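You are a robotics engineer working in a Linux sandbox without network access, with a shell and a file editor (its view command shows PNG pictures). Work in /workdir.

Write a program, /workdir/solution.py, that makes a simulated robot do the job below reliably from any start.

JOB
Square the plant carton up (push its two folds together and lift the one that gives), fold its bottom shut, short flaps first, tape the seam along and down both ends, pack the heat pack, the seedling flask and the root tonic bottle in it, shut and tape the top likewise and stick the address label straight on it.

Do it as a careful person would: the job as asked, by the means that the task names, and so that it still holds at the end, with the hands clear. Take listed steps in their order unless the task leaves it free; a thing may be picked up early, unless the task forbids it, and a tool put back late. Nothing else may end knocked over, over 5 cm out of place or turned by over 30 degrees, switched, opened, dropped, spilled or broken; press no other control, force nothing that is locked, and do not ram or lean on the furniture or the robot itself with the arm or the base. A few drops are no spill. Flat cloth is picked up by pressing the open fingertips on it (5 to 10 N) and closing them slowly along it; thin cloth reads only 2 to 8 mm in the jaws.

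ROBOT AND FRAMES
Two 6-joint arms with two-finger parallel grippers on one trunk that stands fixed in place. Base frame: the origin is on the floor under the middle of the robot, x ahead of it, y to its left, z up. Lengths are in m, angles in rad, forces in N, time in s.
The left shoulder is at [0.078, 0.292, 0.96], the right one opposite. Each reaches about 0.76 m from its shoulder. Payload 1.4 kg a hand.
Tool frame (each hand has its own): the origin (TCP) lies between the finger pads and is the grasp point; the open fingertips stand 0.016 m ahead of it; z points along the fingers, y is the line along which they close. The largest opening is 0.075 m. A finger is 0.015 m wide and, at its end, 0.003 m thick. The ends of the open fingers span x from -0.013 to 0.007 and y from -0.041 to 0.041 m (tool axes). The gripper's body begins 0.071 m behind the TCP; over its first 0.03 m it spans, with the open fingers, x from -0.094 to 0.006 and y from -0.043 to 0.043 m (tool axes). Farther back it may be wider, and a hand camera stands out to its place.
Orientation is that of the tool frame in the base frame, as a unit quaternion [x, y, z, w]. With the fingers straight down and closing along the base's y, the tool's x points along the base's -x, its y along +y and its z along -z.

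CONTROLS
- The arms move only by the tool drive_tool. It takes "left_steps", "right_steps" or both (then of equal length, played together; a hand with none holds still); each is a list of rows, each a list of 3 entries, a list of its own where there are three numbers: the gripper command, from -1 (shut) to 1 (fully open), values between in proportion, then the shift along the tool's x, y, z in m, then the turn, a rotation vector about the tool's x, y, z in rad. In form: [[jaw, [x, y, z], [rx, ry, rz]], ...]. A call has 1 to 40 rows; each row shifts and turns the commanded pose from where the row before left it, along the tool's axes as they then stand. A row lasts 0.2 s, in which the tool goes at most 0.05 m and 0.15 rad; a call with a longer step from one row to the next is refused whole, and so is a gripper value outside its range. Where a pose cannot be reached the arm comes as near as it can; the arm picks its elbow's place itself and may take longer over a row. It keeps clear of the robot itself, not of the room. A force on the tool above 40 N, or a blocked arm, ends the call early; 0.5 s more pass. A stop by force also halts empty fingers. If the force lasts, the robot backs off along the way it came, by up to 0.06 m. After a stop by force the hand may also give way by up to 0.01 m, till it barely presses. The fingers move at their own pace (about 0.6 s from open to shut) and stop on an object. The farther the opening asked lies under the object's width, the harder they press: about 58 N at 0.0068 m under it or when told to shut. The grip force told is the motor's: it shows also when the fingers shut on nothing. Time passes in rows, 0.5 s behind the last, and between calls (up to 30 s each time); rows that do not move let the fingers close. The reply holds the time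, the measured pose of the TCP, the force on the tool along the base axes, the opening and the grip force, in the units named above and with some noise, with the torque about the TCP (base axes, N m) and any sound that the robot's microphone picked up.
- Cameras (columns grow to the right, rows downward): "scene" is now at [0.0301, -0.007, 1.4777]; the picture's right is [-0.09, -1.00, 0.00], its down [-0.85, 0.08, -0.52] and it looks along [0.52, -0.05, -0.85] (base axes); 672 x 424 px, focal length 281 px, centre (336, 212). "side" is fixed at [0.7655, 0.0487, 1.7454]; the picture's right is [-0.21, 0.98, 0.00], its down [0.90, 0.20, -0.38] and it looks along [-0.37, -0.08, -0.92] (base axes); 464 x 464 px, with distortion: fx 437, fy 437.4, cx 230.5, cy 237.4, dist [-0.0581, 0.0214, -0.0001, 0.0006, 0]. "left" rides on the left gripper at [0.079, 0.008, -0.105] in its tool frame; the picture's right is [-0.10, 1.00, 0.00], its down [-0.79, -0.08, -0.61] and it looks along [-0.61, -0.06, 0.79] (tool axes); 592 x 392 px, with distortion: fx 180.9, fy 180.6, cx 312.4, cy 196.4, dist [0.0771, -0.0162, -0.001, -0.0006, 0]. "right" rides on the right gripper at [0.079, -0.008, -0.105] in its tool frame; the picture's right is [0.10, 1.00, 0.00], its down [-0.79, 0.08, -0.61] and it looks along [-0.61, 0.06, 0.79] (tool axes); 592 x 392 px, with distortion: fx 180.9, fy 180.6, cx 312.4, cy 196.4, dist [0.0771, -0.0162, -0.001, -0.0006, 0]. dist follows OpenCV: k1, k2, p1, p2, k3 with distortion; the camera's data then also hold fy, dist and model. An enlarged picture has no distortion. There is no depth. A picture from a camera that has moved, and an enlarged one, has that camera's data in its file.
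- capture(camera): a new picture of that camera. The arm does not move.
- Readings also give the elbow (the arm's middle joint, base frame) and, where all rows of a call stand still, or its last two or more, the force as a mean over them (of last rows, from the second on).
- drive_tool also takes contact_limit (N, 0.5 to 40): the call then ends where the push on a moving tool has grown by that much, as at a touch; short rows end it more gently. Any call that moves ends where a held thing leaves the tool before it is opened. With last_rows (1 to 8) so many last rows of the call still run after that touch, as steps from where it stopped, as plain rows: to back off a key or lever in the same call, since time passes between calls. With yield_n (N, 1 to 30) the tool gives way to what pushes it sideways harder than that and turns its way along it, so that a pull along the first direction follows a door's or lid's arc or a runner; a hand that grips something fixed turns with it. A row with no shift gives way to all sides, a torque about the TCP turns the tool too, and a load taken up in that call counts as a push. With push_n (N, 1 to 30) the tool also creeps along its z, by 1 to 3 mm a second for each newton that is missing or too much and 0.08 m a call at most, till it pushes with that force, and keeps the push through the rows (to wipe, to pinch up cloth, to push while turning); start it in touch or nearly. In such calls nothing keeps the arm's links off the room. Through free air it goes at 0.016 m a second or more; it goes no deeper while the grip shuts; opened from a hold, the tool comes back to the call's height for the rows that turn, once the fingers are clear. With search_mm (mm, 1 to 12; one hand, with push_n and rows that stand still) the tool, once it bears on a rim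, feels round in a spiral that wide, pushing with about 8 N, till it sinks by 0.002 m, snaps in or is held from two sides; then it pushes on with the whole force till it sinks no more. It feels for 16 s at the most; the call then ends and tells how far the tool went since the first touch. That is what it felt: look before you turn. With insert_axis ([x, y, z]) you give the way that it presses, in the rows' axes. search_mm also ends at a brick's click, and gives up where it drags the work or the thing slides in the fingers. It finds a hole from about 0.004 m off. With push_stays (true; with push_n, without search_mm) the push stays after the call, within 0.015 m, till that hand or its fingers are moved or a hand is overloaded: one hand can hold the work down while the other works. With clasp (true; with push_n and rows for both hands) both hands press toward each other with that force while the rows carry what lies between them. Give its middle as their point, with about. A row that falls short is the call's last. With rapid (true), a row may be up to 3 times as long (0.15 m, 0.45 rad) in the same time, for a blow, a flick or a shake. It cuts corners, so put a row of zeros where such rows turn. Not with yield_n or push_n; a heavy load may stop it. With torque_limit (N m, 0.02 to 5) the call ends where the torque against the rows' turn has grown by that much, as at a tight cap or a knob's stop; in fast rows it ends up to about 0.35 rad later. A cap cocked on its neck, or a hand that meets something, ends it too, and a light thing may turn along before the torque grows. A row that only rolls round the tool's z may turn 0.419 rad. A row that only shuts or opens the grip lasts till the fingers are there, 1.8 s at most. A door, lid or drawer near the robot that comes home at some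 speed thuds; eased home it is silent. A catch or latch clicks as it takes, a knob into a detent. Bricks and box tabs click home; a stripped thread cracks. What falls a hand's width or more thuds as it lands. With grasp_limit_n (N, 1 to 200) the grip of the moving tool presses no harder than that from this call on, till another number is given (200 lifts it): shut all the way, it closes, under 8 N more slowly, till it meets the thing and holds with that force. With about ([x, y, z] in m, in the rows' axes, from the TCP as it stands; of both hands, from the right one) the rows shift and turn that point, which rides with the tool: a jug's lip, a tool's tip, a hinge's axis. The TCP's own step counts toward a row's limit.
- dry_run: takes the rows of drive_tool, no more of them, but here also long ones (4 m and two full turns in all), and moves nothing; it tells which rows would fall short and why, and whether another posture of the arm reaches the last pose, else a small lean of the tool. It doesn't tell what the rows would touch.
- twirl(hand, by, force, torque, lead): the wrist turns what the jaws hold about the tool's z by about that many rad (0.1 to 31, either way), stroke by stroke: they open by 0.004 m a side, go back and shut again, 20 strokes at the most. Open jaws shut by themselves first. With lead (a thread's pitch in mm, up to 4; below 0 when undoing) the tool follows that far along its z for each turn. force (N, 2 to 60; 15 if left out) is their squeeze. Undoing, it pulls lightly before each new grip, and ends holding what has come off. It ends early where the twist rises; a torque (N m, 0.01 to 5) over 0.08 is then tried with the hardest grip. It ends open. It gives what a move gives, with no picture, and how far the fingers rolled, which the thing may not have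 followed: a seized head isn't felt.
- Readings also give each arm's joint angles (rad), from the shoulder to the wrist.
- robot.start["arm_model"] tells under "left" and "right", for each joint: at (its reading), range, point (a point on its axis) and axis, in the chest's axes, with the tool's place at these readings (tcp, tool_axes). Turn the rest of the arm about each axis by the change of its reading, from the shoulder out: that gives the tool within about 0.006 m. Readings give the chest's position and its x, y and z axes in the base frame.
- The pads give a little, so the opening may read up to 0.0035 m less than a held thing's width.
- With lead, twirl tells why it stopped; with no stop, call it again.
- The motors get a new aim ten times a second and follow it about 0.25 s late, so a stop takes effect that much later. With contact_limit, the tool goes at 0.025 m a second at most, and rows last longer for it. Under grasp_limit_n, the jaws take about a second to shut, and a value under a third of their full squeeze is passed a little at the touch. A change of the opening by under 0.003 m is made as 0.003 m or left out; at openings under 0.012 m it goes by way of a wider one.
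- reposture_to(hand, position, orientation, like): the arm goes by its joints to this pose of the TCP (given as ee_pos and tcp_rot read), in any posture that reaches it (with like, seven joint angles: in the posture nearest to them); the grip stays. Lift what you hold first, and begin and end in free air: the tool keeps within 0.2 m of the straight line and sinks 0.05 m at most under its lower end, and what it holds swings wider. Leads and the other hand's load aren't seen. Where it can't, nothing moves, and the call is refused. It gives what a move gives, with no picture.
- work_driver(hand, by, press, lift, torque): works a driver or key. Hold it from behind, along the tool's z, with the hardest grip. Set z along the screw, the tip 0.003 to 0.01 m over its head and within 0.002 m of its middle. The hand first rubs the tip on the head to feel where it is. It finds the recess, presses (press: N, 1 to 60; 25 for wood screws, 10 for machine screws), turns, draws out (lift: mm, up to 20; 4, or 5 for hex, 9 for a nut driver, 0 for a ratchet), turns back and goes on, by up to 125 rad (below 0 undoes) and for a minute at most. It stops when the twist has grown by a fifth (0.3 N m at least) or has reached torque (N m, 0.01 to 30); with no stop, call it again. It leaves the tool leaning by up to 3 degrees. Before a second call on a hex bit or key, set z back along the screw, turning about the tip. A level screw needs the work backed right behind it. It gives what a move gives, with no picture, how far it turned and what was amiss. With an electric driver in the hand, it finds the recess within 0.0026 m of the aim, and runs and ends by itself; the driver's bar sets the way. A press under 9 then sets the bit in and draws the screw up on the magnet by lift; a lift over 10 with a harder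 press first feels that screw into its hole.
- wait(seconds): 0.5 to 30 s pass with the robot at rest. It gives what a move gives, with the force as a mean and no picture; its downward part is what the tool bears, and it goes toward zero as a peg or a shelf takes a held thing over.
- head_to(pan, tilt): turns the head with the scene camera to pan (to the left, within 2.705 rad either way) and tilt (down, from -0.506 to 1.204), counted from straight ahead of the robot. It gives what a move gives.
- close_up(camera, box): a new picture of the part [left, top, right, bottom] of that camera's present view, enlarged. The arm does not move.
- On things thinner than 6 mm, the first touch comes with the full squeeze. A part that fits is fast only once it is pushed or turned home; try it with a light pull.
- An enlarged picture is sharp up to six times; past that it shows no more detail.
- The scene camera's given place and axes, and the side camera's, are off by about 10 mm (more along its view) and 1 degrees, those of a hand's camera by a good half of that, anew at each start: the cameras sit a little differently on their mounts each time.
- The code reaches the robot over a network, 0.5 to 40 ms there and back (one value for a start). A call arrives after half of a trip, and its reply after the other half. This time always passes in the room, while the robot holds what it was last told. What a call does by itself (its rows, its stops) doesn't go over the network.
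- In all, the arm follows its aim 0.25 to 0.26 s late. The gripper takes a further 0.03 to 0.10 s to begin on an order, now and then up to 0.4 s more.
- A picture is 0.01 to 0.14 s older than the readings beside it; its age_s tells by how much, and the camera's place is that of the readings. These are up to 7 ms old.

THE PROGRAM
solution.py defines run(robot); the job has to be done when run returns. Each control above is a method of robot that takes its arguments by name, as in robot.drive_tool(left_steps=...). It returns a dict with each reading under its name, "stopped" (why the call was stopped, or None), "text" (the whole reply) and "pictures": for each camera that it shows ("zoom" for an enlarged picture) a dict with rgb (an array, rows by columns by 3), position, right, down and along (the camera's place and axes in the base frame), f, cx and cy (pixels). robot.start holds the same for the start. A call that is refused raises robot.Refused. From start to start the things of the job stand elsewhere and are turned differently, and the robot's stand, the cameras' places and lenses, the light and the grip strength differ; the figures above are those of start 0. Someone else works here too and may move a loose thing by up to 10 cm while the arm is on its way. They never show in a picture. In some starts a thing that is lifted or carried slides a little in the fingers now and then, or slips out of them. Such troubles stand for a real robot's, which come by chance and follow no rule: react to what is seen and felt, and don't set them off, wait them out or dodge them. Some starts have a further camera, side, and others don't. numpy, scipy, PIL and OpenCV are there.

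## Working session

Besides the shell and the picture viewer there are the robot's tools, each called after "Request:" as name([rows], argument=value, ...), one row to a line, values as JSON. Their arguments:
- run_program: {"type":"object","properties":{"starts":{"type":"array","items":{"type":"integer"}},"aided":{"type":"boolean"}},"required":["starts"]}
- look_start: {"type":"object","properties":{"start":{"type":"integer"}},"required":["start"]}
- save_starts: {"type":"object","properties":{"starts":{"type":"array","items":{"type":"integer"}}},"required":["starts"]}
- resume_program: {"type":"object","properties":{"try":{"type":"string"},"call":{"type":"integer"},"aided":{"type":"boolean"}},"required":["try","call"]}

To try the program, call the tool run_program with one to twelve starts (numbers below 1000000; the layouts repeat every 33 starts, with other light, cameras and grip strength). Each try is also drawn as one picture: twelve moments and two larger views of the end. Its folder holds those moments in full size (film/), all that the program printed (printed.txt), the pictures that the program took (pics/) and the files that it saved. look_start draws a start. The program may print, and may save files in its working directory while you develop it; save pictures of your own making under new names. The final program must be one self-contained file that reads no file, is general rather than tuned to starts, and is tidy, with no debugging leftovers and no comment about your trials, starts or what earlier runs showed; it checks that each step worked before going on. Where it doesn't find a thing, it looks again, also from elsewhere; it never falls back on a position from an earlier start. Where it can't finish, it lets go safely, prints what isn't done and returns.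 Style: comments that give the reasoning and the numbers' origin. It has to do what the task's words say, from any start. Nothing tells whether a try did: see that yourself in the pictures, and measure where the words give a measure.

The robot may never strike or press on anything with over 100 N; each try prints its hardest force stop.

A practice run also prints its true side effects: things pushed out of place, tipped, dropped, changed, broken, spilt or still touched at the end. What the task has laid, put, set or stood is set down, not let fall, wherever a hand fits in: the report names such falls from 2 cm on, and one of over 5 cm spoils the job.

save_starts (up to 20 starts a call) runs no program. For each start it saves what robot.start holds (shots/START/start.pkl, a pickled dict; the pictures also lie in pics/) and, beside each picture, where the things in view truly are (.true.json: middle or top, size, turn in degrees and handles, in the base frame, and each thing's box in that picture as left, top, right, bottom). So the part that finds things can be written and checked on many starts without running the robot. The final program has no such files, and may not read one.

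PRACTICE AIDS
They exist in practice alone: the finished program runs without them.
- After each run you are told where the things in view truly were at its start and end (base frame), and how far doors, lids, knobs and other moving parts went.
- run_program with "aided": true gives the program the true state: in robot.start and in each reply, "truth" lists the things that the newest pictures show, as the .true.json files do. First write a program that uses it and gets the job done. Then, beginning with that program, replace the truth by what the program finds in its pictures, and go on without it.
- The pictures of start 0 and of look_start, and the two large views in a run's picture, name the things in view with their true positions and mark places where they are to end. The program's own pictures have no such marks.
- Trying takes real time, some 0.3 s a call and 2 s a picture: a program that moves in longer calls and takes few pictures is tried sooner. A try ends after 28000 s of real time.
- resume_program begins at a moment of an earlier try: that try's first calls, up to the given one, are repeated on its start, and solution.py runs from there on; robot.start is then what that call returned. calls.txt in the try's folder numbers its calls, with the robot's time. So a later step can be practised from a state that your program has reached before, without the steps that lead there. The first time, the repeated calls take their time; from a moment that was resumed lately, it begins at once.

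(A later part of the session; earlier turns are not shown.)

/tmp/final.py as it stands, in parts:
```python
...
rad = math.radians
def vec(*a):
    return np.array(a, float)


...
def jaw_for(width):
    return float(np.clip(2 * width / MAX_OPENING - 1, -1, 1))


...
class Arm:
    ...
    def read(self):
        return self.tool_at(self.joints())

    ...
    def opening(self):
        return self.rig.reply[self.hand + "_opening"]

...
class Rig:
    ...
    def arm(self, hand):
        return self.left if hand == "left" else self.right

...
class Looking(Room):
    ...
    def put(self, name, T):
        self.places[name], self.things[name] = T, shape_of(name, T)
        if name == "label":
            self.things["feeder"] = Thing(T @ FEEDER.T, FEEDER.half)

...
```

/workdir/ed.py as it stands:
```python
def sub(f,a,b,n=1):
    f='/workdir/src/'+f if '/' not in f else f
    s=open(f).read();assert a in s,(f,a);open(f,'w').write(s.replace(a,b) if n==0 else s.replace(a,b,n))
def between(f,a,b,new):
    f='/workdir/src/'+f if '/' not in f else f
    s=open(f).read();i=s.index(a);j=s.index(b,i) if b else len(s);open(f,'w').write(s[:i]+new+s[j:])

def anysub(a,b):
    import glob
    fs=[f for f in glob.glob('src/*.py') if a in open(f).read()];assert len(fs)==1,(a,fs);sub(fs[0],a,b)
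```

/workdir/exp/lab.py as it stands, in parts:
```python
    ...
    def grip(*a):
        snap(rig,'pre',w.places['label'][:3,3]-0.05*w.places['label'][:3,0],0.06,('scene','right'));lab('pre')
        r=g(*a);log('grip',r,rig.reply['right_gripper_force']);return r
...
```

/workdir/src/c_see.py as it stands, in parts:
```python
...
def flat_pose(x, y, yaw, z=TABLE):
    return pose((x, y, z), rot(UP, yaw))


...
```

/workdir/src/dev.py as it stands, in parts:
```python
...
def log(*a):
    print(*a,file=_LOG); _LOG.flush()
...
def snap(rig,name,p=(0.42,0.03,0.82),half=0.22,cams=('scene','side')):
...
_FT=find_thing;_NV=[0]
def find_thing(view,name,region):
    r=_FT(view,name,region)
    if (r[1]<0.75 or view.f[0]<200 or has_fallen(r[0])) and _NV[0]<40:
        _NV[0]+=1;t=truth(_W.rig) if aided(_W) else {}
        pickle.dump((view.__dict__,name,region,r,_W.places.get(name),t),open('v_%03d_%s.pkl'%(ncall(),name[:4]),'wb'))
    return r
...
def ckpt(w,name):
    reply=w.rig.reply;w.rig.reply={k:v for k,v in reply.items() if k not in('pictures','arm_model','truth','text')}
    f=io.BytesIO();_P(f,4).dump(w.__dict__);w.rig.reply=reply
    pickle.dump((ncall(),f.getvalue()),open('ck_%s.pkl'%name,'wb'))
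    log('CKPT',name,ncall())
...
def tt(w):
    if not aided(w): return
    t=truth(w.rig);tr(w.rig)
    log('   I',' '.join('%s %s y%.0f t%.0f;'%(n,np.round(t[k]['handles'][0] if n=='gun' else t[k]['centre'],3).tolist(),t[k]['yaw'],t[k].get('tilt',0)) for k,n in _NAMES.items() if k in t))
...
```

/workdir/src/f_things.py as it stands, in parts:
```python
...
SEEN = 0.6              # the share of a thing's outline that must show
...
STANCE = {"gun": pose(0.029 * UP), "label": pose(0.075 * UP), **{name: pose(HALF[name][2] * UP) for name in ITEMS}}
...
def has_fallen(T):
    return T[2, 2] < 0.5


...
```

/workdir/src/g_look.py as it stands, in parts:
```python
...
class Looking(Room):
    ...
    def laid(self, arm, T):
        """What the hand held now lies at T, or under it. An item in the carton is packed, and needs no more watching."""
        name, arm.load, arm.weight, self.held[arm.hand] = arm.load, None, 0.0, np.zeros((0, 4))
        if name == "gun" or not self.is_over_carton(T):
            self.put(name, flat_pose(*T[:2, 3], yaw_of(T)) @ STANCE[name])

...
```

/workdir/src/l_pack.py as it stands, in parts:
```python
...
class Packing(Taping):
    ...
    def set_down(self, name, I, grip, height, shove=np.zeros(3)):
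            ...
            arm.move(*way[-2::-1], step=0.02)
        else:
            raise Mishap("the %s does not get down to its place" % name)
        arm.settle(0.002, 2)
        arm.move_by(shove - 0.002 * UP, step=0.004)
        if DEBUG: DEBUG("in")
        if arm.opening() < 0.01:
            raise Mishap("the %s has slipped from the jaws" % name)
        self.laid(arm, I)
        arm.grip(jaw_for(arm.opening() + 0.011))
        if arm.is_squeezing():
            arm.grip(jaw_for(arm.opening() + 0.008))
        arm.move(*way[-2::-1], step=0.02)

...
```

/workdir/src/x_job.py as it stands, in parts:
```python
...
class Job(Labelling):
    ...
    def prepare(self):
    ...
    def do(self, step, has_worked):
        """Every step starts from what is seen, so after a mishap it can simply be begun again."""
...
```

```bash
cd /workdir && cat src/g_job.py src/g_look.py
```

```text
# ---------------------------------------------------------- moving about safely

class Room:
    """What stands where, and ways for the arms that keep off it."""

    def __init__(self, rig):
        self.rig = rig
        self.things, self.places = {}, {}       # the shapes to keep off, and the loose things' own frames
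        self.held = {hand: np.zeros((0, 4)) for hand in HANDS}      # balls in the tool frame for what a hand carries

    def other(self, arm):
        return self.rig.right if arm is self.rig.left else self.rig.left

    def balls(self, arm, T=None, opening=None):
        T = arm.aim if T is None else T
        opening = max(arm.opening(), (arm.jaw + 1) / 2 * MAX_OPENING) if opening is None else opening
        return np.vstack([placed_balls(T, self.held[arm.hand]), body_balls(arm.hand, T, opening)])

    def beside(self, arm):
        """The other arm, both where it is and where it is told to be: the robot's own check goes by the latter."""
        other = self.other(arm)
        return np.vstack([self.balls(other), body_balls(other.hand, other.told, other.opening())])

    def hiding(self):
        return np.vstack([self.balls(arm, arm.read()) for arm in self.rig.arms])

    def gaps(self, arm, T, skip=(), opening=None, beside=None):
        """The room (m) that the arm has at T: to its joints' ends, the robot's body, the other arm and each thing."""
        balls = self.balls(arm, T, opening)
        gaps = [arm.margin(T) / 8, own_gap(balls) - 0.015]
        if "arm" not in skip:
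            gaps.append(balls_gap(balls, self.beside(arm) if beside is None else beside))
        if "table" not in skip:
            gaps.append((balls[:, 2] - balls[:, 3]).min() - TABLE)
        return vec(*gaps, *(t.gap(balls) for name, t in self.things.items() if name not in skip))

    def gap(self, *args):
        return self.gaps(*args).min()

    def travel(self, arm, T, skip=()):
        """Swing to T, by way of other poses if the direct way comes nearer to anything than its two ends do."""
        if arm.margin(T) < -0.02:
            raise Mishap("the %s arm cannot reach where it has to go" % arm.hand)
        start, beside, rng = arm.aim, self.beside(arm), np.random.default_rng(0)
        ends = np.minimum(self.gaps(arm, start, skip), self.gaps(arm, T, skip))
        need = np.minimum(ends - 0.003, np.r_[0.01, 0.015, 0.07 if arm.weight else 0.05, [0.03] * (len(ends) - 3)])
        lifts = [vec(*d) for d in ((0, 0, 0.06), (0, 0, 0.12), (-0.04, 0, 0.2), (-0.04, 0.08 * SIDE[arm.hand], 0.06))]
        routes = [[]] + [[shifted(P, d)] for d in lifts for P in (T, start)]
        routes += [[shifted(start, a), shifted(T, b)] for a in lifts for b in lifts]
        routes += [[shifted(start, d), PARK[arm.hand], shifted(T, d)] for d in lifts]
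        a, b = arm.solve(start)[0], arm.solve(T)[0]
        routes += [[arm.tool_at(q + rng.normal(0, 0.35, 6) - vec(0, 0.2, 0, 0, 0, 0)) for q in middles]
                   for middles in [[(a + b) / 2]] * 40 + [[a, b]] * 80]
        best, way = -1.0, None
        for ways in routes:
            if any(arm.margin(P) < 0.05 for P in ways):
                continue
            path, spare = sum((arm.arc(B, A) for A, B in zip([start] + ways, ways + [T])), []), 0.0
            for P in path:
                spare = min(spare, (self.gaps(arm, P, skip, None, beside) - need).min())
                if spare <= best:
                    break
            if spare > best:
                best, way = spare, path
            if best == 0:
                break
        if best < -0.015:
            raise Mishap("the %s arm finds no free way" % arm.hand)
        self.rig.play({arm: way})

    def park(self, *arms):
        for arm in arms or self.rig.arms:
            if apart(arm.aim, PARK[arm.hand])[0] > 0.02:
                self.travel(arm, PARK[arm.hand])
            arm.confirm_told()

    def carton_room(self, states):
        """The least room between the carton, in these states, and the other things."""
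        points = np.vstack([t.shell() for name, t in self.things.items() if name != "carton"] + [vec(9, 0, 0, 0)])
        return min(carton.hull().gap(points) for carton in states)

    def room_on(self, arm, way, cartons, opening, floor, pinched=None):
        """The least room along a way on which the fingertips, and nothing else, touch the carton.

        Near the tips the room is counted in proportion, as an angle. Gives up once it is under floor.
        """
        room = min(arm.margin(T) for T in way) / 8
        depth = (TIP - hand_balls(opening)[:, 2]) / 0.07
        for T, carton in zip(way, cartons):
            if room < floor:
                break
            balls = self.balls(arm, T, opening)[len(self.held[arm.hand]):]
            gaps = carton.gaps(balls)
            if pinched is not None:
                gaps[:FINGER_BALLS] = carton.gaps(balls[:FINGER_BALLS], pinched)
            gaps[:len(depth)] = np.where(depth > 0.2, gaps[:len(depth)] / np.clip(depth, 0.2, 1), 1)
            room = min(room, gaps.min(), self.gap(arm, T, ("arm", "carton"), opening))
        return room

    def best_ways(self, options, cartons, openings, enough=0.02, pinched=None):
        """Of each arm's ways (a pose for each of these states of the carton) the one, or the pair, with most room.

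        The options come in the order of preference. Returns the index for each arm, and the room.
        """
        ranked = []
        for arm, ways in options.items():
            rooms, opening = [], openings[arm]
            for way in ways:
                rooms.append(min(enough, self.room_on(arm, way, cartons, opening, max(rooms, default=-1) - 0.012, pinched)))
                if rooms.count(enough) == 12:
                    break
            ranked.append([(i, rooms[i], [self.balls(arm, T, opening) for T in ways[i]])
                           for i in sorted(range(len(rooms)), key=lambda i: -rooms[i])[:12]])
        if len(ranked) == 1:
            return ranked[0][0][:2]
        best = (None, None, -1.0)
        for i, room_i, balls_i in ranked[0]:
            for k, room_k, balls_k in ranked[1]:
                if min(room_i, room_k) > best[2]:
                    room = min(room_i, room_k, min(map(balls_gap, balls_i, balls_k)) - 0.015)
                    best = max(best, (i, k, room), key=lambda b: b[2])
        return best


# ------------------------------------------------------- keeping track of things

FOUND = {**dict.fromkeys(PARTS, SEEN), "flask": 0.8, "label": 0.8}      # at a new place: the white leaflet passes for these by 0.7
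STRAY = 0.12            # a loose thing may have been moved by 0.1 m


class Looking(Room):
    """Where the loose things are. They are looked for again before each step, and from the hand before each grip."""

    def put(self, name, T):
        self.places[name], self.things[name] = T, shape_of(name, T)
        if name == "label":
            self.things["feeder"] = Thing(T @ FEEDER.T, FEEDER.half)

    def lifted(self, name):
        del self.places[name], self.things[name]

    def close_in(self, arm, name, T):
        """The last stretch to the grip at T: after one more look, and without leaning on anything."""
        arm.settle(0.002)
        seen, share = self.look_near(name, self.places[name], arm.hand)
        note("last look", name, share, apart(seen, self.places[name])[0])
        if share > FOUND[name] and apart(seen, self.places[name])[0] > 0.015:
            self.put(name, seen)
            raise Mishap("the %s has been moved" % name)
        arm.move(T, step=0.012)
        note("close in", arm.read()[:3, 3] - T[:3, 3])
        if (T - arm.read())[:3, 3] @ T[:3, 2] > 0.009:
            raise Mishap("the fingers have met something on their way to the %s" % name)
        arm.settle()

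    def pick_up(self, arm, name, grip, width, force):
        """Shut the jaws, which stand round the thing with this grip, and see that they meet its width."""
        opening = arm.grip(SHUT, force)
        note("pick", name, opening, width)
        if not -0.006 < opening - width < 0.005:
            raise Mishap("the jaws missed the %s" % name)
        arm.load, self.taken = name, (arm.aim @ inv(grip), grip)
        self.lifted(name)

    def has_lost(self, arm):
        """Either the robot has just told so, or the jaws show it by shutting."""
        return "held thing" in (self.rig.reply["stopped"] or "") or self.rig.call("wait", seconds=1)[arm.hand + "_opening"] < 0.006

    def laid(self, arm, T):
        """What the hand held now lies at T, or under it. An item in the carton is packed, and needs no more watching."""
        name, arm.load, arm.weight, self.held[arm.hand] = arm.load, None, 0.0, np.zeros((0, 4))
        if name == "gun" or not self.is_over_carton(T):
            self.put(name, flat_pose(*T[:2, 3], yaw_of(T)) @ STANCE[name])

    def is_over_carton(self, T):
        return self.things["carton"].gap(np.array([(*T[:2, 3], TABLE + 0.05, 0)])) < 0

    def find_lost(self, name, T):
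        """What slipped from the jaws over the carton may yet have bounced off it."""
        if name not in self.places:
            found, share = self.look_near(name, flat_pose(*T[:2, 3], 0) @ STANCE[name])
            if share > 0.75 and not self.is_over_carton(found):
                self.put(name, found)

    def set_table(self, edge, bench):
        """The leaflet's foot stands 0.42 m behind the table's edge, and it leans back by 36 degrees.

        The bench's own work lies from 0.165 m behind that edge and 0.08 m to the left of the table on.
        """
        self.table_edge, self.bench_edge = edge, bench
        self.things["shirts"] = Thing(pose((edge + 0.365, bench + 0.33, TABLE + 0.02)), (0.2, 0.25, 0.02))
        self.things["leaflet"] = Thing(pose((edge + 0.415, bench - 0.46, TABLE), rot(EY, rad(36))) @ pose((0.002, 0, 0.165)),
                                       (0.002, 0.26, 0.165))

    def look_near(self, name, T, camera="scene"):
        """The thing's likeliest place near T, and the share of its outline that shows there."""
        if camera == "scene":
            view = self.eyes.close(np.vstack([corners(pose(T[:3, 3]), (STRAY, STRAY)), shape_of(name, T).points()]))
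        else:
            view = self.eyes.look(camera)
        return find_thing(view, name, np.repeat(T[:2, 3], 2) + STRAY * vec(-1, 1, -1, 1))

    def see_thing(self, name, camera="scene"):
        """Look for it near where it was. Returns how far it has moved, or None if it is not to be seen."""
        old = self.places[name]
        T, share = self.look_near(name, old, camera)
        moved = apart(old, T)[0]
        note("see", name, camera, T[:2, 3], math.degrees(yaw_of(T)), "share %.2f moved %.4f" % (share, moved))
        if share < (SEEN if moved < 0.02 else FOUND[name]):
            return None
        if name == "heat pack" and T[:3, 0] @ old[:3, 0] < 0:
            T = T @ pose(R=rot(UP, math.pi))
        self.put(name, T)
        return moved

    def search(self, name):
        """Look for it all over the table: from the head, with a closer look at each find, and failing that from each hand."""
        x0, x1, finds = self.table_edge - 0.15 * (name == "gun"), self.table_edge + 0.44, []
        for y in (-0.25, 0.1, 0.45):
            view = self.eyes.close(corners(flat_pose((x0 + x1) / 2, y, 0), ((x1 - x0) / 2 + 0.03, 0.26), 0.0, 0.08), margin=0)
            T, share = find_thing(view, name, (x0, x1, y - 0.21, y + 0.21))
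            finds.append(self.look_near(name, T) if share > 0.45 else (T, share))
        for arm, y in ((self.rig.left, 0.35), (self.rig.left, 0.1), (self.rig.right, -0.2)):
            if max(share for _, share in finds) > FOUND[name] + 0.07:
                break
            self.travel(arm, pose((0.48, y, 1.08), pointing(0, rad(55), math.pi)))
            finds.append(find_thing(self.eyes.look(arm.hand), name, (x0, x1, y - 0.25, y + 0.25)))
            self.park(arm)
        T, share = max(finds, key=lambda find: find[1])
        note("search", name, T[:2, 3], [round(float(share), 2) for _, share in finds])
        if share < FOUND[name]:
            raise Mishap("the %s is not to be seen" % name)
        self.put(name, T)

    def survey(self):
        """A thing that does not show now is hidden, and is taken to be where it was last seen.

        The head sees the bench too much from the side; what lies there is left to the hand's camera.
        """
        for name, T in list(self.places.items()):
            if T[1, 3] < self.bench_edge:
                self.see_thing(name)

    def see_from_afar(self, name, arm):
        """For a thing that does not show from near, as in the hand's own shadow."""
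        if name != "gun" and self.see_thing(name) is not None:
            return
        self.travel(arm, lean_in(arm, shifted(arm.aim, 0.1 * UP)))
        if self.see_thing(name, arm.hand) is None:
            self.park(arm)
            if self.see_thing(name) is None:
                self.search(name)

    def reach_for(self, name, arm, plan):
        """Bring the hand near the thing and look from there. plan() gives the pose to look from and the pose to grip in.

        Returns the latter, corrected by what was seen.
        """
        for _ in range(5):
            near, T = plan()
            before = self.places[name]
            self.travel(arm, near)
            arm.settle(0.003, 2)
            if self.see_thing(name, arm.hand) is None:
                self.see_from_afar(name, arm)
            if self.things[name].is_round and not (has_fallen(before) or has_fallen(self.places[name])):
                self.put(name, pose(self.places[name][:3, 3], before[:3, :3]))
            d, a = apart(before, self.places[name])
            if d < 0.012 and a < rad(8):
                if apart(arm.aim, near)[0] > 0.01:
                    self.travel(arm, near)
                return self.places[name] @ inv(before) @ T
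            if d > 0.03 or has_fallen(before) != has_fallen(self.places[name]):
                raise Mishap("the %s has been moved" % name)
        raise Mishap("the %s is not to be seen from the hand" % name)
```

```bash
cd /workdir && cat > exp/a3.py <<'EOF'
def main(w):
    global DEBUG
    DEBUG=lambda tag: (snap(w.rig,tag,(0.46,0.15,0.8),0.3,('scene',)),tt(w)) if tag=='mishap' else (snap(w.rig,tag,w.rig.left.aim[:3,3],0.1,('scene',)),tt(w)) if tag in('over','in') else None
    s=w.search
    def search(name):
        if name=='gun': w.put('gun',flat_pose(0.249,0.634,rad(-24))@STANCE['gun'])
        else: s(name)
    w.search=search
    w.prepare();w.next=1;tt(w);w.search=None;del w.search;ckpt(w,'1')
    steps=w.steps()
    while w.next<2:
        log('=====',w.next,steps[w.next][0],'cpu %.0f'%_time.process_time())
        try: w.do(*steps[w.next][1:]);w.next+=1
        finally: snap(w.rig,'step%d'%w.next,(0.46,0.12,0.8),0.27,('scene',));tt(w)
EOF
./mk exp/a3.py; ls runs | tail -8; grep -n "STANCE *=" -A3 src/*.py | head
```

```text
153_start285
154_start275
154_start276
154_start281
154_start282
155_start276
156_start275
157_start281
src/f_things.py:14:STANCE = {"gun": pose(0.029 * UP), "label": pose(0.075 * UP), **{name: pose(HALF[name][2] * UP) for name in ITEMS}}
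src/f_things.py-15-FALLEN = {name: pose(HALF[name][1] * UP, rot(EX if name == "heat pack" else EY, math.pi / 2)) for name in ITEMS}
src/f_things.py-16-
src/f_things.py-17-
```

Request:
resume_program(try="153_start281", call=169, aided=true)

```text
start 281: the program ran to its end; ended at 315 s after 104 calls; force stops 0; side effects: none; picture: runs/158_start281/film.png
truly, at the start (base frame, m): plant carton middle [0.467, 0.049, 0.742], turned -86.0 degrees; heat pack middle [0.593, 0.217, 0.751], turned 60.0 degrees; plant carton inside top [0.418, 0.046, 0.818], turned -86.0 degrees; seedling flask middle [0.442, 0.234, 0.779], turned 173.0 degrees; root tonic bottle middle [0.711, 0.214, 0.781], turned 143.0 degrees; address label middle [0.585, -0.263, 0.815], turned -128.0 degrees; plant carton back bottom flap middle [0.383, -0.106, 0.751], turned to 0.0 degrees (shut 90.0, open 0.0); plant carton left bottom flap middle [0.375, 0.079, 0.748], turned to 0.0 degrees (shut 90.0, open 0.0); plant carton front bottom flap middle [0.374, 0.044, 0.742], turned to 0.0 degrees (shut 90.0, open 0.0); plant carton left wall middle [0.465, 0.085, 0.748], turned to 2.0 degrees (shut 90.0, open 0.0); plant carton back wall middle [0.477, -0.1, 0.751], turned to 178.0 degrees (shut 90.0, open 0.0); green tape gun middle [0.517, 0.37, 0.769], turned 1.0 degrees; plant carton left top flap middle [0.555, 0.09, 0.748], turned to 0.0 degrees (shut 90.0, open 0.0); plant carton back top flap middle [0.57, -0.094, 0.751], turned to 0.0 degrees (shut 90.0, open 0.0); plant carton front top flap middle [0.561, 0.055, 0.742], turned to 0.0 degrees (shut 90.0, open 0.0)
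truly, at the end (base frame, m): heat pack middle [0.563, 0.389, 0.751], turned 12.0 degrees; plant carton inside top [0.418, 0.046, 0.818], turned -86.0 degrees; seedling flask middle [0.342, 0.39, 0.779], turned -173.0 degrees; root tonic bottle middle [0.46, 0.351, 0.759], turned -83.0 degrees; address label middle [0.585, -0.263, 0.815], turned -128.0 degrees; green tape gun middle [0.249, 0.634, 0.769], turned -24.0 degrees; pot deck middle [0.518, -0.595, 0.754], turned -2.0 degrees; parts block middle [0.408, -0.82, 0.748], turned -90.0 degrees; level float middle [0.408, -0.863, 0.789], turned -90.0 degrees
truly, parts that move: plant carton back bottom flap turns from 90 (shut) to 0 (open) degrees: 0 at the start, 0 to 0 on the way, 0 at the end; plant carton left bottom flap turns from 90 (shut) to 0 (open) degrees: 0 at the start, 0 to 0 on the way, 0 at the end; plant carton front bottom flap turns from 90 (shut) to 0 (open) degrees: 0 at the start, 0 to 0 on the way, 0 at the end; plant carton left wall turns from 90 (shut) to 0 (open) degrees: 2 at the start, 2 to 2 on the way, 2 at the end; plant carton back wall turns from 90 (shut) to 0 (open) degrees: 178 at the start, 178 to 178 on the way, 178 at the end; plant carton left top flap turns from 90 (shut) to 0 (open) degrees: 0 at the start, 0 to 0 on the way, 0 at the end; plant carton back top flap turns from 90 (shut) to 0 (open) degrees: 0 at the start, 0 to 0 on the way, 0 at the end; plant carton front top flap turns from 90 (shut) to 0 (open) degrees: 0 at the start, 0 to 0 on the way, 0 at the end
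```

```bash
cd /workdir && cat runs/158_start281/log.txt | cut -c1-220 | head -60; cat runs/158_start281/printed.txt | head; ls runs/158_start281/s_*
```

```text
[44] calibration [0.3 0.2 0.2 0.2 0.2 0.4 0.2 0.2 0.2 0.3 0.2 0.3 1.1 0.2 0.4 0.2 0.3]
[44] scene [-0.0012 -0.0027 -0.0031 -0.0086  0.0015  0.0031] [ 0.4803 -0.0226  0.0643]
[48] fallen? heat pack [ 0.7415 -0.1346] score 0.13 share 0.16
[49] fallen? heat pack [ 0.743  -0.0064] score 0.10 share 0.03
[51] search heat pack [0.5725 0.3924] [0.24, 0.07, 0.9]
[52] fallen? flask [ 0.6052 -0.2636] score 0.91 share 0.60
[53] fallen? flask [ 0.608 -0.263] score 0.93 share 0.30
[54] fallen? flask [0.7008 0.2318] score 0.75 share 0.53
[55] fallen? flask [0.632  0.2189] score 0.75 share 0.53
[57] search flask [0.3506 0.3925] [0.65, 0.4, 1.0]
[58] fallen? bottle [ 0.6352 -0.2534] score 0.60 share 0.30
[59] fallen? bottle [0.6875 0.2171] score 0.98 share 0.80
[60] fallen? bottle [0.6871 0.2173] score 1.06 share 0.70
[61] fallen? bottle [0.3519 0.5741] score 0.89 share 0.28
[61] search bottle [0.6871 0.2173] [0.38, 0.9, 0.35]
[66] search label [ 0.5935 -0.2597] [0.98, 0.44, 0.34]
   T  None None None {}
   I heat pack [0.563, 0.389, 0.751] y12 t0; flask [0.342, 0.39, 0.779] y-173 t0; bottle [0.678, 0.214, 0.759] y-175 t90; label [0.585, -0.263, 0.815] y-128 t0; gun [0.156, 0.655, 0.769] y-24 t0;
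CKPT 1 66
===== 1 make room cpu 13
[66] room -4.921507685428381e-05 0.43004921507685445
[66] spot bottle [0.428 0.395] -0.006155585239638772
[66] spot bottle [0.468 0.355] 0.015
[66] fetch bottle 0.007103365262186027
[66] spot bottle [0.468 0.355] 0.015
[69] fallen? bottle [0.6886 0.2188] score 1.00 share 0.78
[69] see bottle left [0.6886 0.2188] -86.58479274044859 share 0.90 moved 0.0021
[72] fallen? bottle [0.6979 0.2171] score 1.06 share 0.64
[72] last look bottle 0.22340425531914893 0.040555975500760844
[73] close in [-0.001   0.0027  0.0047]
[78] pick bottle 0.0366 0.038
   T  None None None {'Fb': 0.0, 'Ft': 0.0, 'Lb': 0.0, 'Lt': 0.0, 'lw': 2.0}
   I heat pack [0.563, 0.389, 0.751] y12 t0; flask [0.342, 0.39, 0.779] y-173 t0; bottle [0.459, 0.351, 0.808] y-86 t90; label [0.585, -0.263, 0.815] y-128 t0; gun [0.156, 0.655, 0.769] y-24 t0;
[87] down bottle [0.0006 0.0021 0.001 ]
   T  None None None {'Fb': 0.0, 'Ft': 0.0, 'Lb': 0.0, 'Lt': 0.0, 'lw': 2.0}
   I heat pack [0.563, 0.389, 0.751] y12 t0; flask [0.342, 0.39, 0.779] y-173 t0; bottle [0.46, 0.351, 0.759] y-89 t91; label [0.585, -0.263, 0.815] y-128 t0; gun [0.156, 0.655, 0.769] y-24 t0;
[94] carton False [ 0.4822 -0.0219  0.7461] 2.0 [79569] fill 0.954 off 0.0019
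[95] see heat pack scene [0.5729 0.3926] 14.345032342900216 share 0.85 moved 0.0005
[96] see flask scene [0.3506 0.3925] 0.5549715061174666 share 1.00 moved 0.0000
[97] see label scene [ 0.5935 -0.2597] -37.61794590324084 share 0.98 moved 0.0000
[98] fallen? bottle [0.4693 0.354 ] score 0.79 share 0.52
[98] see bottle scene [0.4002 0.32  ] 0.7235815317314926 share 0.31 moved 0.0763
[99] carton False [ 0.4822 -0.0225  0.7461] 2.0 [80745] fill 0.954 off 0.0006
[100] see heat pack scene [0.5733 0.3927] 14.198928726863441 share 0.84 moved 0.0004
[101] see flask scene [0.3506 0.3925] 1.1096275684833459 share 1.00 moved 0.0000
[102] see label scene [ 0.5935 -0.2597] -37.627428591409306 share 0.98 moved 0.0000
[103] fallen? bottle [0.4693 0.3541] score 0.79 share 0.52
[103] see bottle scene [0.4    0.3199] 1.6642524959840108 share 0.31 moved 0.0765
   T  None None None {}
   I heat pack [0.563, 0.389, 0.751] y12 t0; flask [0.342, 0.39, 0.779] y-173 t0; bottle [0.46, 0.351, 0.759] y-83 t90; label [0.585, -0.263, 0.815] y-128 t0; gun [0.156, 0.655, 0.769] y-24 t0;
runs/158_start281/s_086_over.png
runs/158_start281/s_090_in.png
runs/158_start281/s_104_step2.png
```

```bash
cd /workdir && cat src/f_things.py
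```

```text
# ------------------------------------------------------------ the other things
# Each is known by a few parts of one colour, given in its own frame; sizes and colours were measured in
# enlarged pictures. The gun's frame lies in its handle: x toward the roller, y toward the side of the roll.

HALF = {"heat pack": (0.045, 0.025, 0.011), "flask": (0.0265, 0.0265, 0.0395), "bottle": (0.019, 0.019, 0.041),
        "label": (0.057, 0.038, 0.0005)}
ITEMS = ("flask", "bottle", "heat pack")
SEEN = 0.6              # the share of a thing's outline that must show
ROLL = vec(0.130, 0.027, 0)
FEEDER = Thing(pose((0.026, 0, -0.0375)), (0.059, 0.06, 0.0375))        # in the label's frame, whose -x end overhangs
# Each thing's frame over a level one on the work top: as it should stand, and as an item lies that has fallen over.
STANCE = {"gun": pose(0.029 * UP), "label": pose(0.075 * UP), **{name: pose(HALF[name][2] * UP) for name in ITEMS}}
FALLEN = {name: pose(HALF[name][1] * UP, rot(EX if name == "heat pack" else EY, math.pi / 2)) for name in ITEMS}


def disc(middle, radius, half_height):
    return Thing(pose(middle), (radius, radius, half_height), True)


def silhouette(view, T, part):
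    """The corners of the outline that this convex part shows."""
    points = part.points()
    return points[cv2.convexHull(view.project(apply(T, points)).astype(np.float32), returnPoints=False).ravel()]


def band(view, T, part):
    """The outline of what shows of a cylinder's side."""
    facing = math.atan2(*apply(inv(T @ part.T), view.T[:3, 3] + 0.2 * UP)[1::-1])
    return apply(part.T, np.array([(math.cos(a), math.sin(a), z) for z in (1, -1) for a in facing + z * np.linspace(-1, 1, 7)]) * part.half)


# (colour, shape, its outline if that is sharp enough to measure by)
PARTS = {"heat pack": [("orange", Thing(pose(), HALF["heat pack"]), silhouette)],
         "flask": [("pale", disc((0, 0, 0.0395), 0.0255, 0.0), silhouette)],
         "bottle": [("dark", disc((0, 0, 0.0345), 0.0115, 0.0065), silhouette), ("brown", disc((0, 0, 0.0125), 0.019, 0.0045), silhouette)],
         "gun": [("green", Thing(pose((0.003, 0, 0)), (0.0635, 0.0103, 0.0165)), silhouette),
                 ("green", disc(ROLL + 0.025 * UP, 0.037, 0.0), silhouette), ("tape", disc(ROLL, 0.054, 0.025), None)],
         "label": [("white", Thing(pose(), HALF["label"]), silhouette), ("dark", FEEDER, None)]}
LID = disc((0, 0, 0.0335), 0.0255, 0.006)
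# The parts of a fallen item, and the least score and share by which it stands out from the other things.
FALLEN_PARTS = {"heat pack": (PARTS["heat pack"], 0.6, 0.7),
                "flask": ([("pale", LID, band), ("leaf", disc((0, 0, -0.004), 0.014, 0.012), None)], 1.08, 0.42),
                "bottle": ([PARTS["bottle"][0], ("brown", disc((0, 0, -0.01), 0.019, 0.031), silhouette)], 0.75, 0.67)}
YAWS = {"heat pack": np.arange(0, 180, 7.5), "flask": [0], "bottle": [0], "gun": np.arange(-75, 76, 3), "label": np.arange(-75, 76, 5)}


def has_fallen(T):
    return T[2, 2] < 0.5


def shape_of(name, T):
    """A box or cylinder round the whole thing."""
    if name == "gun":
        return Thing(T @ pose((0.0945, 0.018, 0)), (0.154, 0.063, 0.029))
    return Thing(T, HALF[name], name in ("flask", "bottle"))


def ramp(value, off, on):
    return np.clip((value - off) / (on - off), 0, 1)


def colour_maps(view, grid):
    """How well each pixel fits each colour, with the work top, as seen at these points, for a grey of value 1."""
    rgb = blur(view.rgb.astype(np.float32), 0.7) + 1
    seen = view.sample(rgb, grid).reshape(-1, 3)
    seen = seen[seen.min(1) > 0.72 * seen.max(1) + 0.5]
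    if len(seen) < 30:
        seen = rgb.reshape(-1, 3)
    rgb = rgb / np.median(seen[seen[:, 1] >= 0.55 * np.percentile(seen[:, 1], 70)], 0)
    h, s, v = cv2.split(cv2.cvtColor(rgb, cv2.COLOR_RGB2HSV))
    stroke = np.ones((int(0.003 * view.scale(grid.mean((0, 1)))) * 2 + 1,) * 2)       # as wide as print, which is wiped out
    return {"orange": ramp(h, 29.5, 26.5) * ramp(s, 0.5, 0.7) * ramp(v, 0.35, 0.5),
            "white": cv2.morphologyEx(ramp(rgb.min(2), 0.95, 1.35), cv2.MORPH_CLOSE, stroke),
            "pale": np.log(np.clip(rgb.min(2), 0.7, 2.5)) * 2,
            "dark": ramp(v, 0.8, 0.55) * ramp(s * v, 0.16, 0.08),
            "brown": ramp(h, 34, 27) * ramp(s * v, 0.07, 0.14) * ramp(v, 0.95, 0.7),
            "green": ramp(np.abs(h - 140), 45, 25) * ramp(s, 0.1, 0.22),
            "leaf": 2 * ramp(np.abs(h - 112), 32, 22) * ramp(s, 0.035, 0.08) * ramp(v, 1.1, 0.95),     # sparse, so they count twice
            "tape": ramp(np.abs(h - 29), 12, 7) * ramp(s, 0.5, 0.6)}


def likely_places(view, maps, parts, stance, region, yaws, count):
    """Places (x, y, turn) at which the parts show their colours and the 9 mm round them do not, the best first."""
    cell, shapes = 0.003, [apply(stance, part.points()) for _, part, _ in parts]
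    n = math.ceil(max(np.linalg.norm(p[:, :2], axis=1).max() + np.ptp(p[:, 2]) / 3 for p in shapes) / cell) + 3
    grid = plan_grid(*(np.asarray(region) + n * cell * vec(-1, 1, -1, 1)), TABLE, cell)
    middle, scores = grid.mean((0, 1)), np.zeros((len(yaws), len(grid) - 2 * n, grid.shape[1] - 2 * n), np.float32)
    sight = (middle - view.T[:3, 3]) / (TABLE - view.T[2, 3])
    for (colour, part, outline), points in zip(parts, shapes):
        height = points[:, 2].mean()
        plan = view.sample(maps[colour], grid + height * UP)
        for score, yaw in zip(scores, yaws):
            T = flat_pose(*middle[:2], yaw) @ stance
            ring = apply(T, (outline or silhouette)(view, T, part)) - middle
            ring -= np.outer(ring[:, 2] - height, sight)       # as it appears on the part's own level, drawn three times as fine
            inside = cv2.fillPoly(np.zeros((6 * n + 3,) * 2), [np.rint(3 * (ring[:, 1::-1] / cell + n) + 1).astype(np.int32)], 1)
            rim = cv2.dilate(inside, cv2.getStructuringElement(cv2.MORPH_ELLIPSE, (19, 19))) - inside
            kernel = 9 * cv2.resize(inside / inside.sum() - rim / rim.sum(), (2 * n + 1,) * 2, interpolation=cv2.INTER_AREA)
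            score += cv2.filter2D(plan, -1, kernel)[n:-n, n:-n]
    best, score, grid, places = scores.argmax(0), scores.max(0), grid[n:-n, n:-n, :2], []
    for _ in range(count):
        at = np.unravel_index(np.argmax(score), score.shape)
        places.append((vec(*grid[at], yaws[best[at]]), score[at]))
        score[np.linalg.norm(grid - grid[at], axis=2) < 0.012] = -9
    return places


def fit_parts(view, maps, parts, placed, spread):
    """Adjust x, with this spread, until the parts at placed(x) fit the picture.

    Returns the pose and the share of the outline that the picture bears out.
    """
    x = np.zeros(len(spread))
    for reach in (0.006, 0.003, 0.0015):
        T, seen = placed(x), []
        scale = view.scale(T[:3, 3])
        for colour, part, outline in parts:
            if outline:
                ring = outline(view, T, part)
                points, tangents, inward = along_edges([(a, b, unit(part.T[:3, 3] - (a + b) / 2)) for a, b in zip(ring, np.roll(ring, 1, 0))
                                                        if np.linalg.norm(a - b) > 0.002], 0.003)
                ok, found, normal = find_edges(view, blur(maps[colour], 0.7), apply(T, points), tangents @ T[:3, :3].T,
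                                               inward @ T[:3, :3].T, max(1.5, reach * scale), 0.2)
                seen.append((points, found, normal, ok))
        points, found, normal, ok = map(np.concatenate, zip(*seen))
        x = robust_fit(lambda x: np.sum((view.project(apply(placed(x), points)) - found) * normal, 1)[ok],
                       x, spread, scale=max(0.5, reach * scale / 3))
    return placed(x), ok.mean()


def find_thing(view, name, region):
    """The pose of this thing within the region (x from, to, y from, to), and the share of its outline seen."""
    maps = colour_maps(view, plan_grid(*(np.asarray(region) + vec(-1, 1, -1, 1) * 0.03), TABLE, 0.005))

    def fit(parts, stance, place):
        # A hand sees the label at a grazing angle, where an error in its own height would count twice: let the size tell the range.
        rise = 0.01 if name == "label" and np.linalg.norm(view.T[:3, 3] - (*place[:2], TABLE)) < 0.35 else 1e-5
        return fit_parts(view, maps, parts, lambda x: shifted(flat_pose(*(place + x[:3])), x[3] * UP) @ stance, (0.01, 0.01, 0.15, rise))

    places = likely_places(view, maps, PARTS[name], STANCE[name], region, np.radians(YAWS[name]), 3)
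    if name == "label":         # the feeder's shadow can pass for the feeder
        places += likely_places(view, maps, PARTS[name][:1], STANCE[name], region, np.radians(YAWS[name]), 1)
    looks = [PARTS[name]] + [[("pale", LID, silhouette)]] * (name == "flask")      # in some lights the lid's side is as bright as its top
    fits = [max((fit(parts, STANCE[name], place) for parts in looks), key=lambda fit: fit[1]) for place, _ in places]
    best = max(fits, key=lambda fit: fit[1] + 0.1 * (fit is fits[0]))
    if name in FALLEN and best[1] < 0.8:
        parts, least_score, least_share = FALLEN_PARTS[name]
        (place, score), = likely_places(view, maps, parts, FALLEN[name], region, np.radians(np.arange(0, 360, 10)), 1)
        T, share = fit(parts, FALLEN[name], place)
        note("fallen?", name, T[:2, 3], "score %.2f share %.2f" % (score, share))
        if score > least_score and share > least_share + max(0.0, best[1] - SEEN):
            return T, 0.9
    return best


def find_table(view):
    """The x of the work top's front edge, where the dark floor ends, and the y at which the wooden bench adjoins it."""
    rgb, grid = np.log(blur(view.rgb.astype(np.float32), 0.7) + 2), plan_grid(0.20, 0.46, -0.5, 0.25, TABLE, 0.004)
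    light = view.sample(rgb[..., 2], grid)
    edge = grid[1 + np.argmax(np.median(light[2:] - light[:-2], 1)), 0, 0]
    grid = plan_grid(edge - 0.08, edge + 0.6, 0.25, 0.72, TABLE, 0.004)
    wood = view.sample(rgb[..., 0] - rgb[..., 2], grid)
    return edge, grid[0, 3 + np.argmax(np.median(wood[:, 6:] - wood[:, :-6], 0)), 1]
```

View /workdir/runs/158_start281/s_104_step2.png

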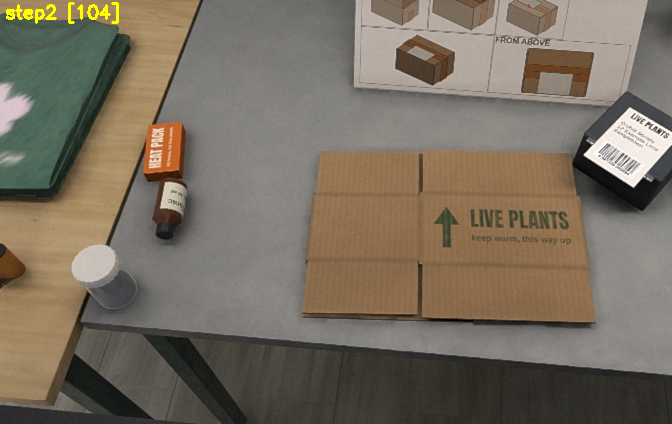

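```bash
cd /workdir && cp -r src src_old22 && python3 - <<'EOF'
exec(open('ed.py').read())
sub('f_things.py','''def find_thing(view, name, region):
    """The pose of this thing within the region (x from, to, y from, to), and the share of its outline seen."""''',
'''def find_thing(view, name, region, is_down=False):
    """The pose of this thing within the region (x from, to, y from, to), and the share of its outline seen.

    For an item that is known to have fallen over, less proof of that is asked.
    """''')
sub('f_things.py','''        if score > least_score and share > least_share + max(0.0, best[1] - SEEN):''',
'''        if min(score / least_score, share / (least_share + max(0.0, best[1] - SEEN))) > (0.7 if is_down else 1):''')
sub('g_look.py','''STRAY * vec(-1, 1, -1, 1))

    def see_thing''','''STRAY * vec(-1, 1, -1, 1), has_fallen(T))

    def see_thing''')
sub('l_pack.py','''        self.laid(arm, I)
        arm.grip(jaw_for(arm.opening() + 0.011))''','''        self.laid(arm, I)
        if has_fallen(I):
            self.put(name, I)
        arm.grip(jaw_for(arm.opening() + 0.011))''')
sub('dev.py','''def find_thing(view,name,region):
    r=_FT(view,name,region)''','''def find_thing(view,name,region,is_down=False):
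    r=_FT(view,name,region,is_down)''')
EOF
./mk exp/a3.py
```

```text
(no output)
```

Request:
resume_program(try="153_start281", call=169, aided=true)

```text
start 281: the program ran to its end; ended at 388 s after 161 calls; force stops 0; side effects: none; picture: runs/159_start281/film.png
truly, at the start (base frame, m): plant carton middle [0.467, 0.049, 0.742], turned -86.0 degrees; heat pack middle [0.593, 0.217, 0.751], turned 60.0 degrees; plant carton inside top [0.418, 0.046, 0.818], turned -86.0 degrees; seedling flask middle [0.442, 0.234, 0.779], turned 173.0 degrees; root tonic bottle middle [0.711, 0.214, 0.781], turned 143.0 degrees; address label middle [0.585, -0.263, 0.815], turned -128.0 degrees; plant carton back bottom flap middle [0.383, -0.106, 0.751], turned to 0.0 degrees (shut 90.0, open 0.0); plant carton left bottom flap middle [0.375, 0.079, 0.748], turned to 0.0 degrees (shut 90.0, open 0.0); plant carton front bottom flap middle [0.374, 0.044, 0.742], turned to 0.0 degrees (shut 90.0, open 0.0); plant carton left wall middle [0.465, 0.085, 0.748], turned to 2.0 degrees (shut 90.0, open 0.0); plant carton back wall middle [0.477, -0.1, 0.751], turned to 178.0 degrees (shut 90.0, open 0.0); green tape gun middle [0.517, 0.37, 0.769], turned 1.0 degrees; plant carton left top flap middle [0.555, 0.09, 0.748], turned to 0.0 degrees (shut 90.0, open 0.0); plant carton back top flap middle [0.57, -0.094, 0.751], turned to 0.0 degrees (shut 90.0, open 0.0); plant carton front top flap middle [0.561, 0.055, 0.742], turned to 0.0 degrees (shut 90.0, open 0.0)
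truly, at the end (base frame, m): plant carton middle [0.467, 0.049, 0.742], turned -86.0 degrees; heat pack middle [0.563, 0.389, 0.751], turned 12.0 degrees; plant carton inside top [0.418, 0.046, 0.818], turned -86.0 degrees; seedling flask middle [0.342, 0.39, 0.779], turned -173.0 degrees; root tonic bottle middle [0.444, 0.394, 0.781], turned -102.0 degrees; address label middle [0.585, -0.263, 0.815], turned -128.0 degrees; green tape gun middle [0.249, 0.634, 0.769], turned -24.0 degrees; pot deck middle [0.518, -0.595, 0.754], turned -2.0 degrees; parts block middle [0.408, -0.82, 0.748], turned -90.0 degrees; level float middle [0.408, -0.863, 0.789], turned -90.0 degrees
truly, parts that move: plant carton back bottom flap turns from 90 (shut) to 0 (open) degrees: 0 at the start, 0 to 0 on the way, 0 at the end; plant carton left bottom flap turns from 90 (shut) to 0 (open) degrees: 0 at the start, 0 to 0 on the way, 0 at the end; plant carton front bottom flap turns from 90 (shut) to 0 (open) degrees: 0 at the start, 0 to 0 on the way, 0 at the end; plant carton left wall turns from 90 (shut) to 0 (open) degrees: 2 at the start, 2 to 2 on the way, 2 at the end; plant carton back wall turns from 90 (shut) to 0 (open) degrees: 178 at the start, 178 to 178 on the way, 178 at the end; plant carton left top flap turns from 90 (shut) to 0 (open) degrees: 0 at the start, 0 to 0 on the way, 0 at the end; plant carton back top flap turns from 90 (shut) to 0 (open) degrees: 0 at the start, 0 to 0 on the way, 0 at the end; plant carton front top flap turns from 90 (shut) to 0 (open) degrees: 0 at the start, 0 to 0 on the way, 0 at the end
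```

```bash
cd /workdir && sed -n '/=====/,$p' runs/159_start281/log.txt | cut -c1-200 | grep -v "scene \[" | head -60; ls runs/159_start281/s_*
```

```text
===== 1 make room cpu 13
[66] room 6.497086601923432e-05 0.4299350291339809
[66] spot bottle [0.428 0.395] -0.006155585239638772
[66] spot bottle [0.468 0.355] 0.015
[66] fetch bottle 0.00710336526218595
[66] spot bottle [0.468 0.355] 0.015
[69] fallen? bottle [0.687  0.2169] score 1.00 share 0.73
[69] see bottle left [0.687  0.2169] -86.65559825609243 share 0.90 moved 0.0007
[73] fallen? bottle [0.6893 0.2167] score 0.95 share 0.62
[73] last look bottle 0.9 0.0023755727058491615
[74] close in [-0.0006  0.0003  0.0042]
[79] pick bottle 0.0366 0.038
   T  None None None {'Fb': 0.0, 'Ft': 0.0, 'Lb': 0.0, 'Lt': 0.0, 'lw': 2.0}
   I heat pack [0.563, 0.389, 0.751] y12 t0; flask [0.342, 0.39, 0.779] y-173 t0; bottle [0.465, 0.351, 0.809] y-85 t91; label [0.585, -0.263, 0.815] y-128 t0; gun [0.156, 0.655, 0.769] y-24 t0;
[86] down bottle [-0.0008  0.0035  0.0021]
   T  None None None {'Fb': 0.0, 'Ft': 0.0, 'Lb': 0.0, 'Lt': 0.0, 'lw': 2.0}
   I heat pack [0.563, 0.389, 0.751] y12 t0; flask [0.342, 0.39, 0.779] y-173 t0; bottle [0.464, 0.353, 0.759] y-83 t90; label [0.585, -0.263, 0.815] y-128 t0; gun [0.156, 0.655, 0.769] y-24 t0;
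[94] carton False [ 0.4821 -0.0218  0.7461] 2.0 [79570] fill 0.954 off 0.0019
[98] fallen? bottle [0.4724 0.3563] score 0.87 share 0.48
[98] spot bottle [0.448 0.395] 0.015
[98] fetch bottle 0.014976000836800955
[98] spot bottle [0.448 0.395] 0.014784869246344309
[100] fallen? bottle [0.4689 0.3643] score 0.92 share 0.31
[100] see bottle left [0.5133 0.4336] 1.7084128540557522 share 0.23 moved 0.0902
[101] fallen? bottle [0.4882 0.3608] score 0.85 share 0.35
[103] fallen? bottle [0.5123 0.3823] score 0.65 share 0.23
[103] see bottle left [0.4633 0.4705] -1.7668612625751674 share 0.13 moved 0.1166
[105] fallen? bottle [0.4723 0.3562] score 0.86 share 0.47
[106] fallen? bottle [ 0.6381 -0.2081] score 0.59 share 0.27
[107] fallen? bottle [0.4733 0.2908] score 0.53 share 0.11
[108] fallen? bottle [0.4722 0.3563] score 0.91 share 0.54
[110] fallen? bottle [0.572 0.488] score 0.53 share 0.23
[113] fallen? bottle [0.7585 0.0181] score 0.28 share 0.38
[116] fallen? bottle [ 0.7267 -0.2266] score 0.61 share 0.38
[117] search bottle [0.7416 0.055 ] [0.38, 0.33, 0.34, 0.37, 0.39, 0.36]
[117] MISHAP the bottle is not to be seen
   T  None None None {}
   I heat pack [0.563, 0.389, 0.751] y12 t0; flask [0.342, 0.39, 0.779] y-173 t0; bottle [0.464, 0.354, 0.759] y-83 t90; label [0.585, -0.263, 0.815] y-128 t0; gun [0.156, 0.655, 0.769] y-24 t0;
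[119] carton False [ 0.4821 -0.0224  0.7461] 2.0 [80756] fill 0.954 off 0.0006
[123] fallen? bottle [0.4723 0.3562] score 0.85 share 0.47
[123] room 6.497086601923432e-05 0.4299350291339809
[123] spot bottle [0.448 0.395] 0.015
[123] fetch bottle 0.01489230870744421
[123] spot bottle [0.448 0.395] 0.014981043782906465
[126] fallen? bottle [0.4689 0.3645] score 0.93 share 0.30
[126] see bottle left [0.5099 0.4322] 1.5652776695703454 share 0.24 moved 0.0875
[127] fallen? bottle [0.4886 0.3621] score 0.83 share 0.30
[129] fallen? bottle [0.5001 0.3914] score 0.67 share 0.20
[129] see bottle left [0.4674 0.4822] 1.132911081682612 share 0.19 moved 0.1279
[131] fallen? bottle [0.4723 0.3562] score 0.86 share 0.48
[136] fallen? bottle [0.479 0.367] score 0.77 share 0.29
[136] last look bottle 0.1 0.08184945341184226
[137] close in [-0.0015 -0.0008 -0.    ]
[139] pick bottle 0.0366 0.038
   T  [0.467, 0.049, 0.742] -86.0 0 {'Fb': 0.0, 'Ft': 0.0, 'Lb': 0.0, 'Lt': 0.0, 'lw': 2.0}
   I heat pack [0.563, 0.389, 0.751] y12 t0; flask [0.342, 0.39, 0.779] y-173 t0; bottle [0.444, 0.395, 0.835] y-103 t1; label [0.585, -0.263, 0.815] y-128 t0; gun [0.156, 0.655, 0.769] y-24 t0;
[145] down bottle [0.0009 0.001  0.0006]
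   T  [0.467, 0.049, 0.742] -86.0 0 {'Fb': 0.0, 'Ft': 0.0, 'Lb': 0.0, 'Lt': 0.0, 'lw': 2.0}
   I heat pack [0.563, 0.389, 0.751] y12 t0; flask [0.342, 0.39, 0.779] y-173 t0; bottle [0.446, 0.394, 0.786] y-103 t1; label [0.585, -0.263, 0.815] y-128 t0; gun [0.156, 0.655, 0.769] y-24 t0;
[151] carton False [ 0.4821 -0.0224  0.7461] 2.0 [80469] fill 0.954 off 0.0000
runs/159_start281/s_085_over.png
runs/159_start281/s_090_in.png
runs/159_start281/s_118_mishap.png
runs/159_start281/s_144_over.png
runs/159_start281/s_147_in.png
runs/159_start281/s_161_step2.png
```

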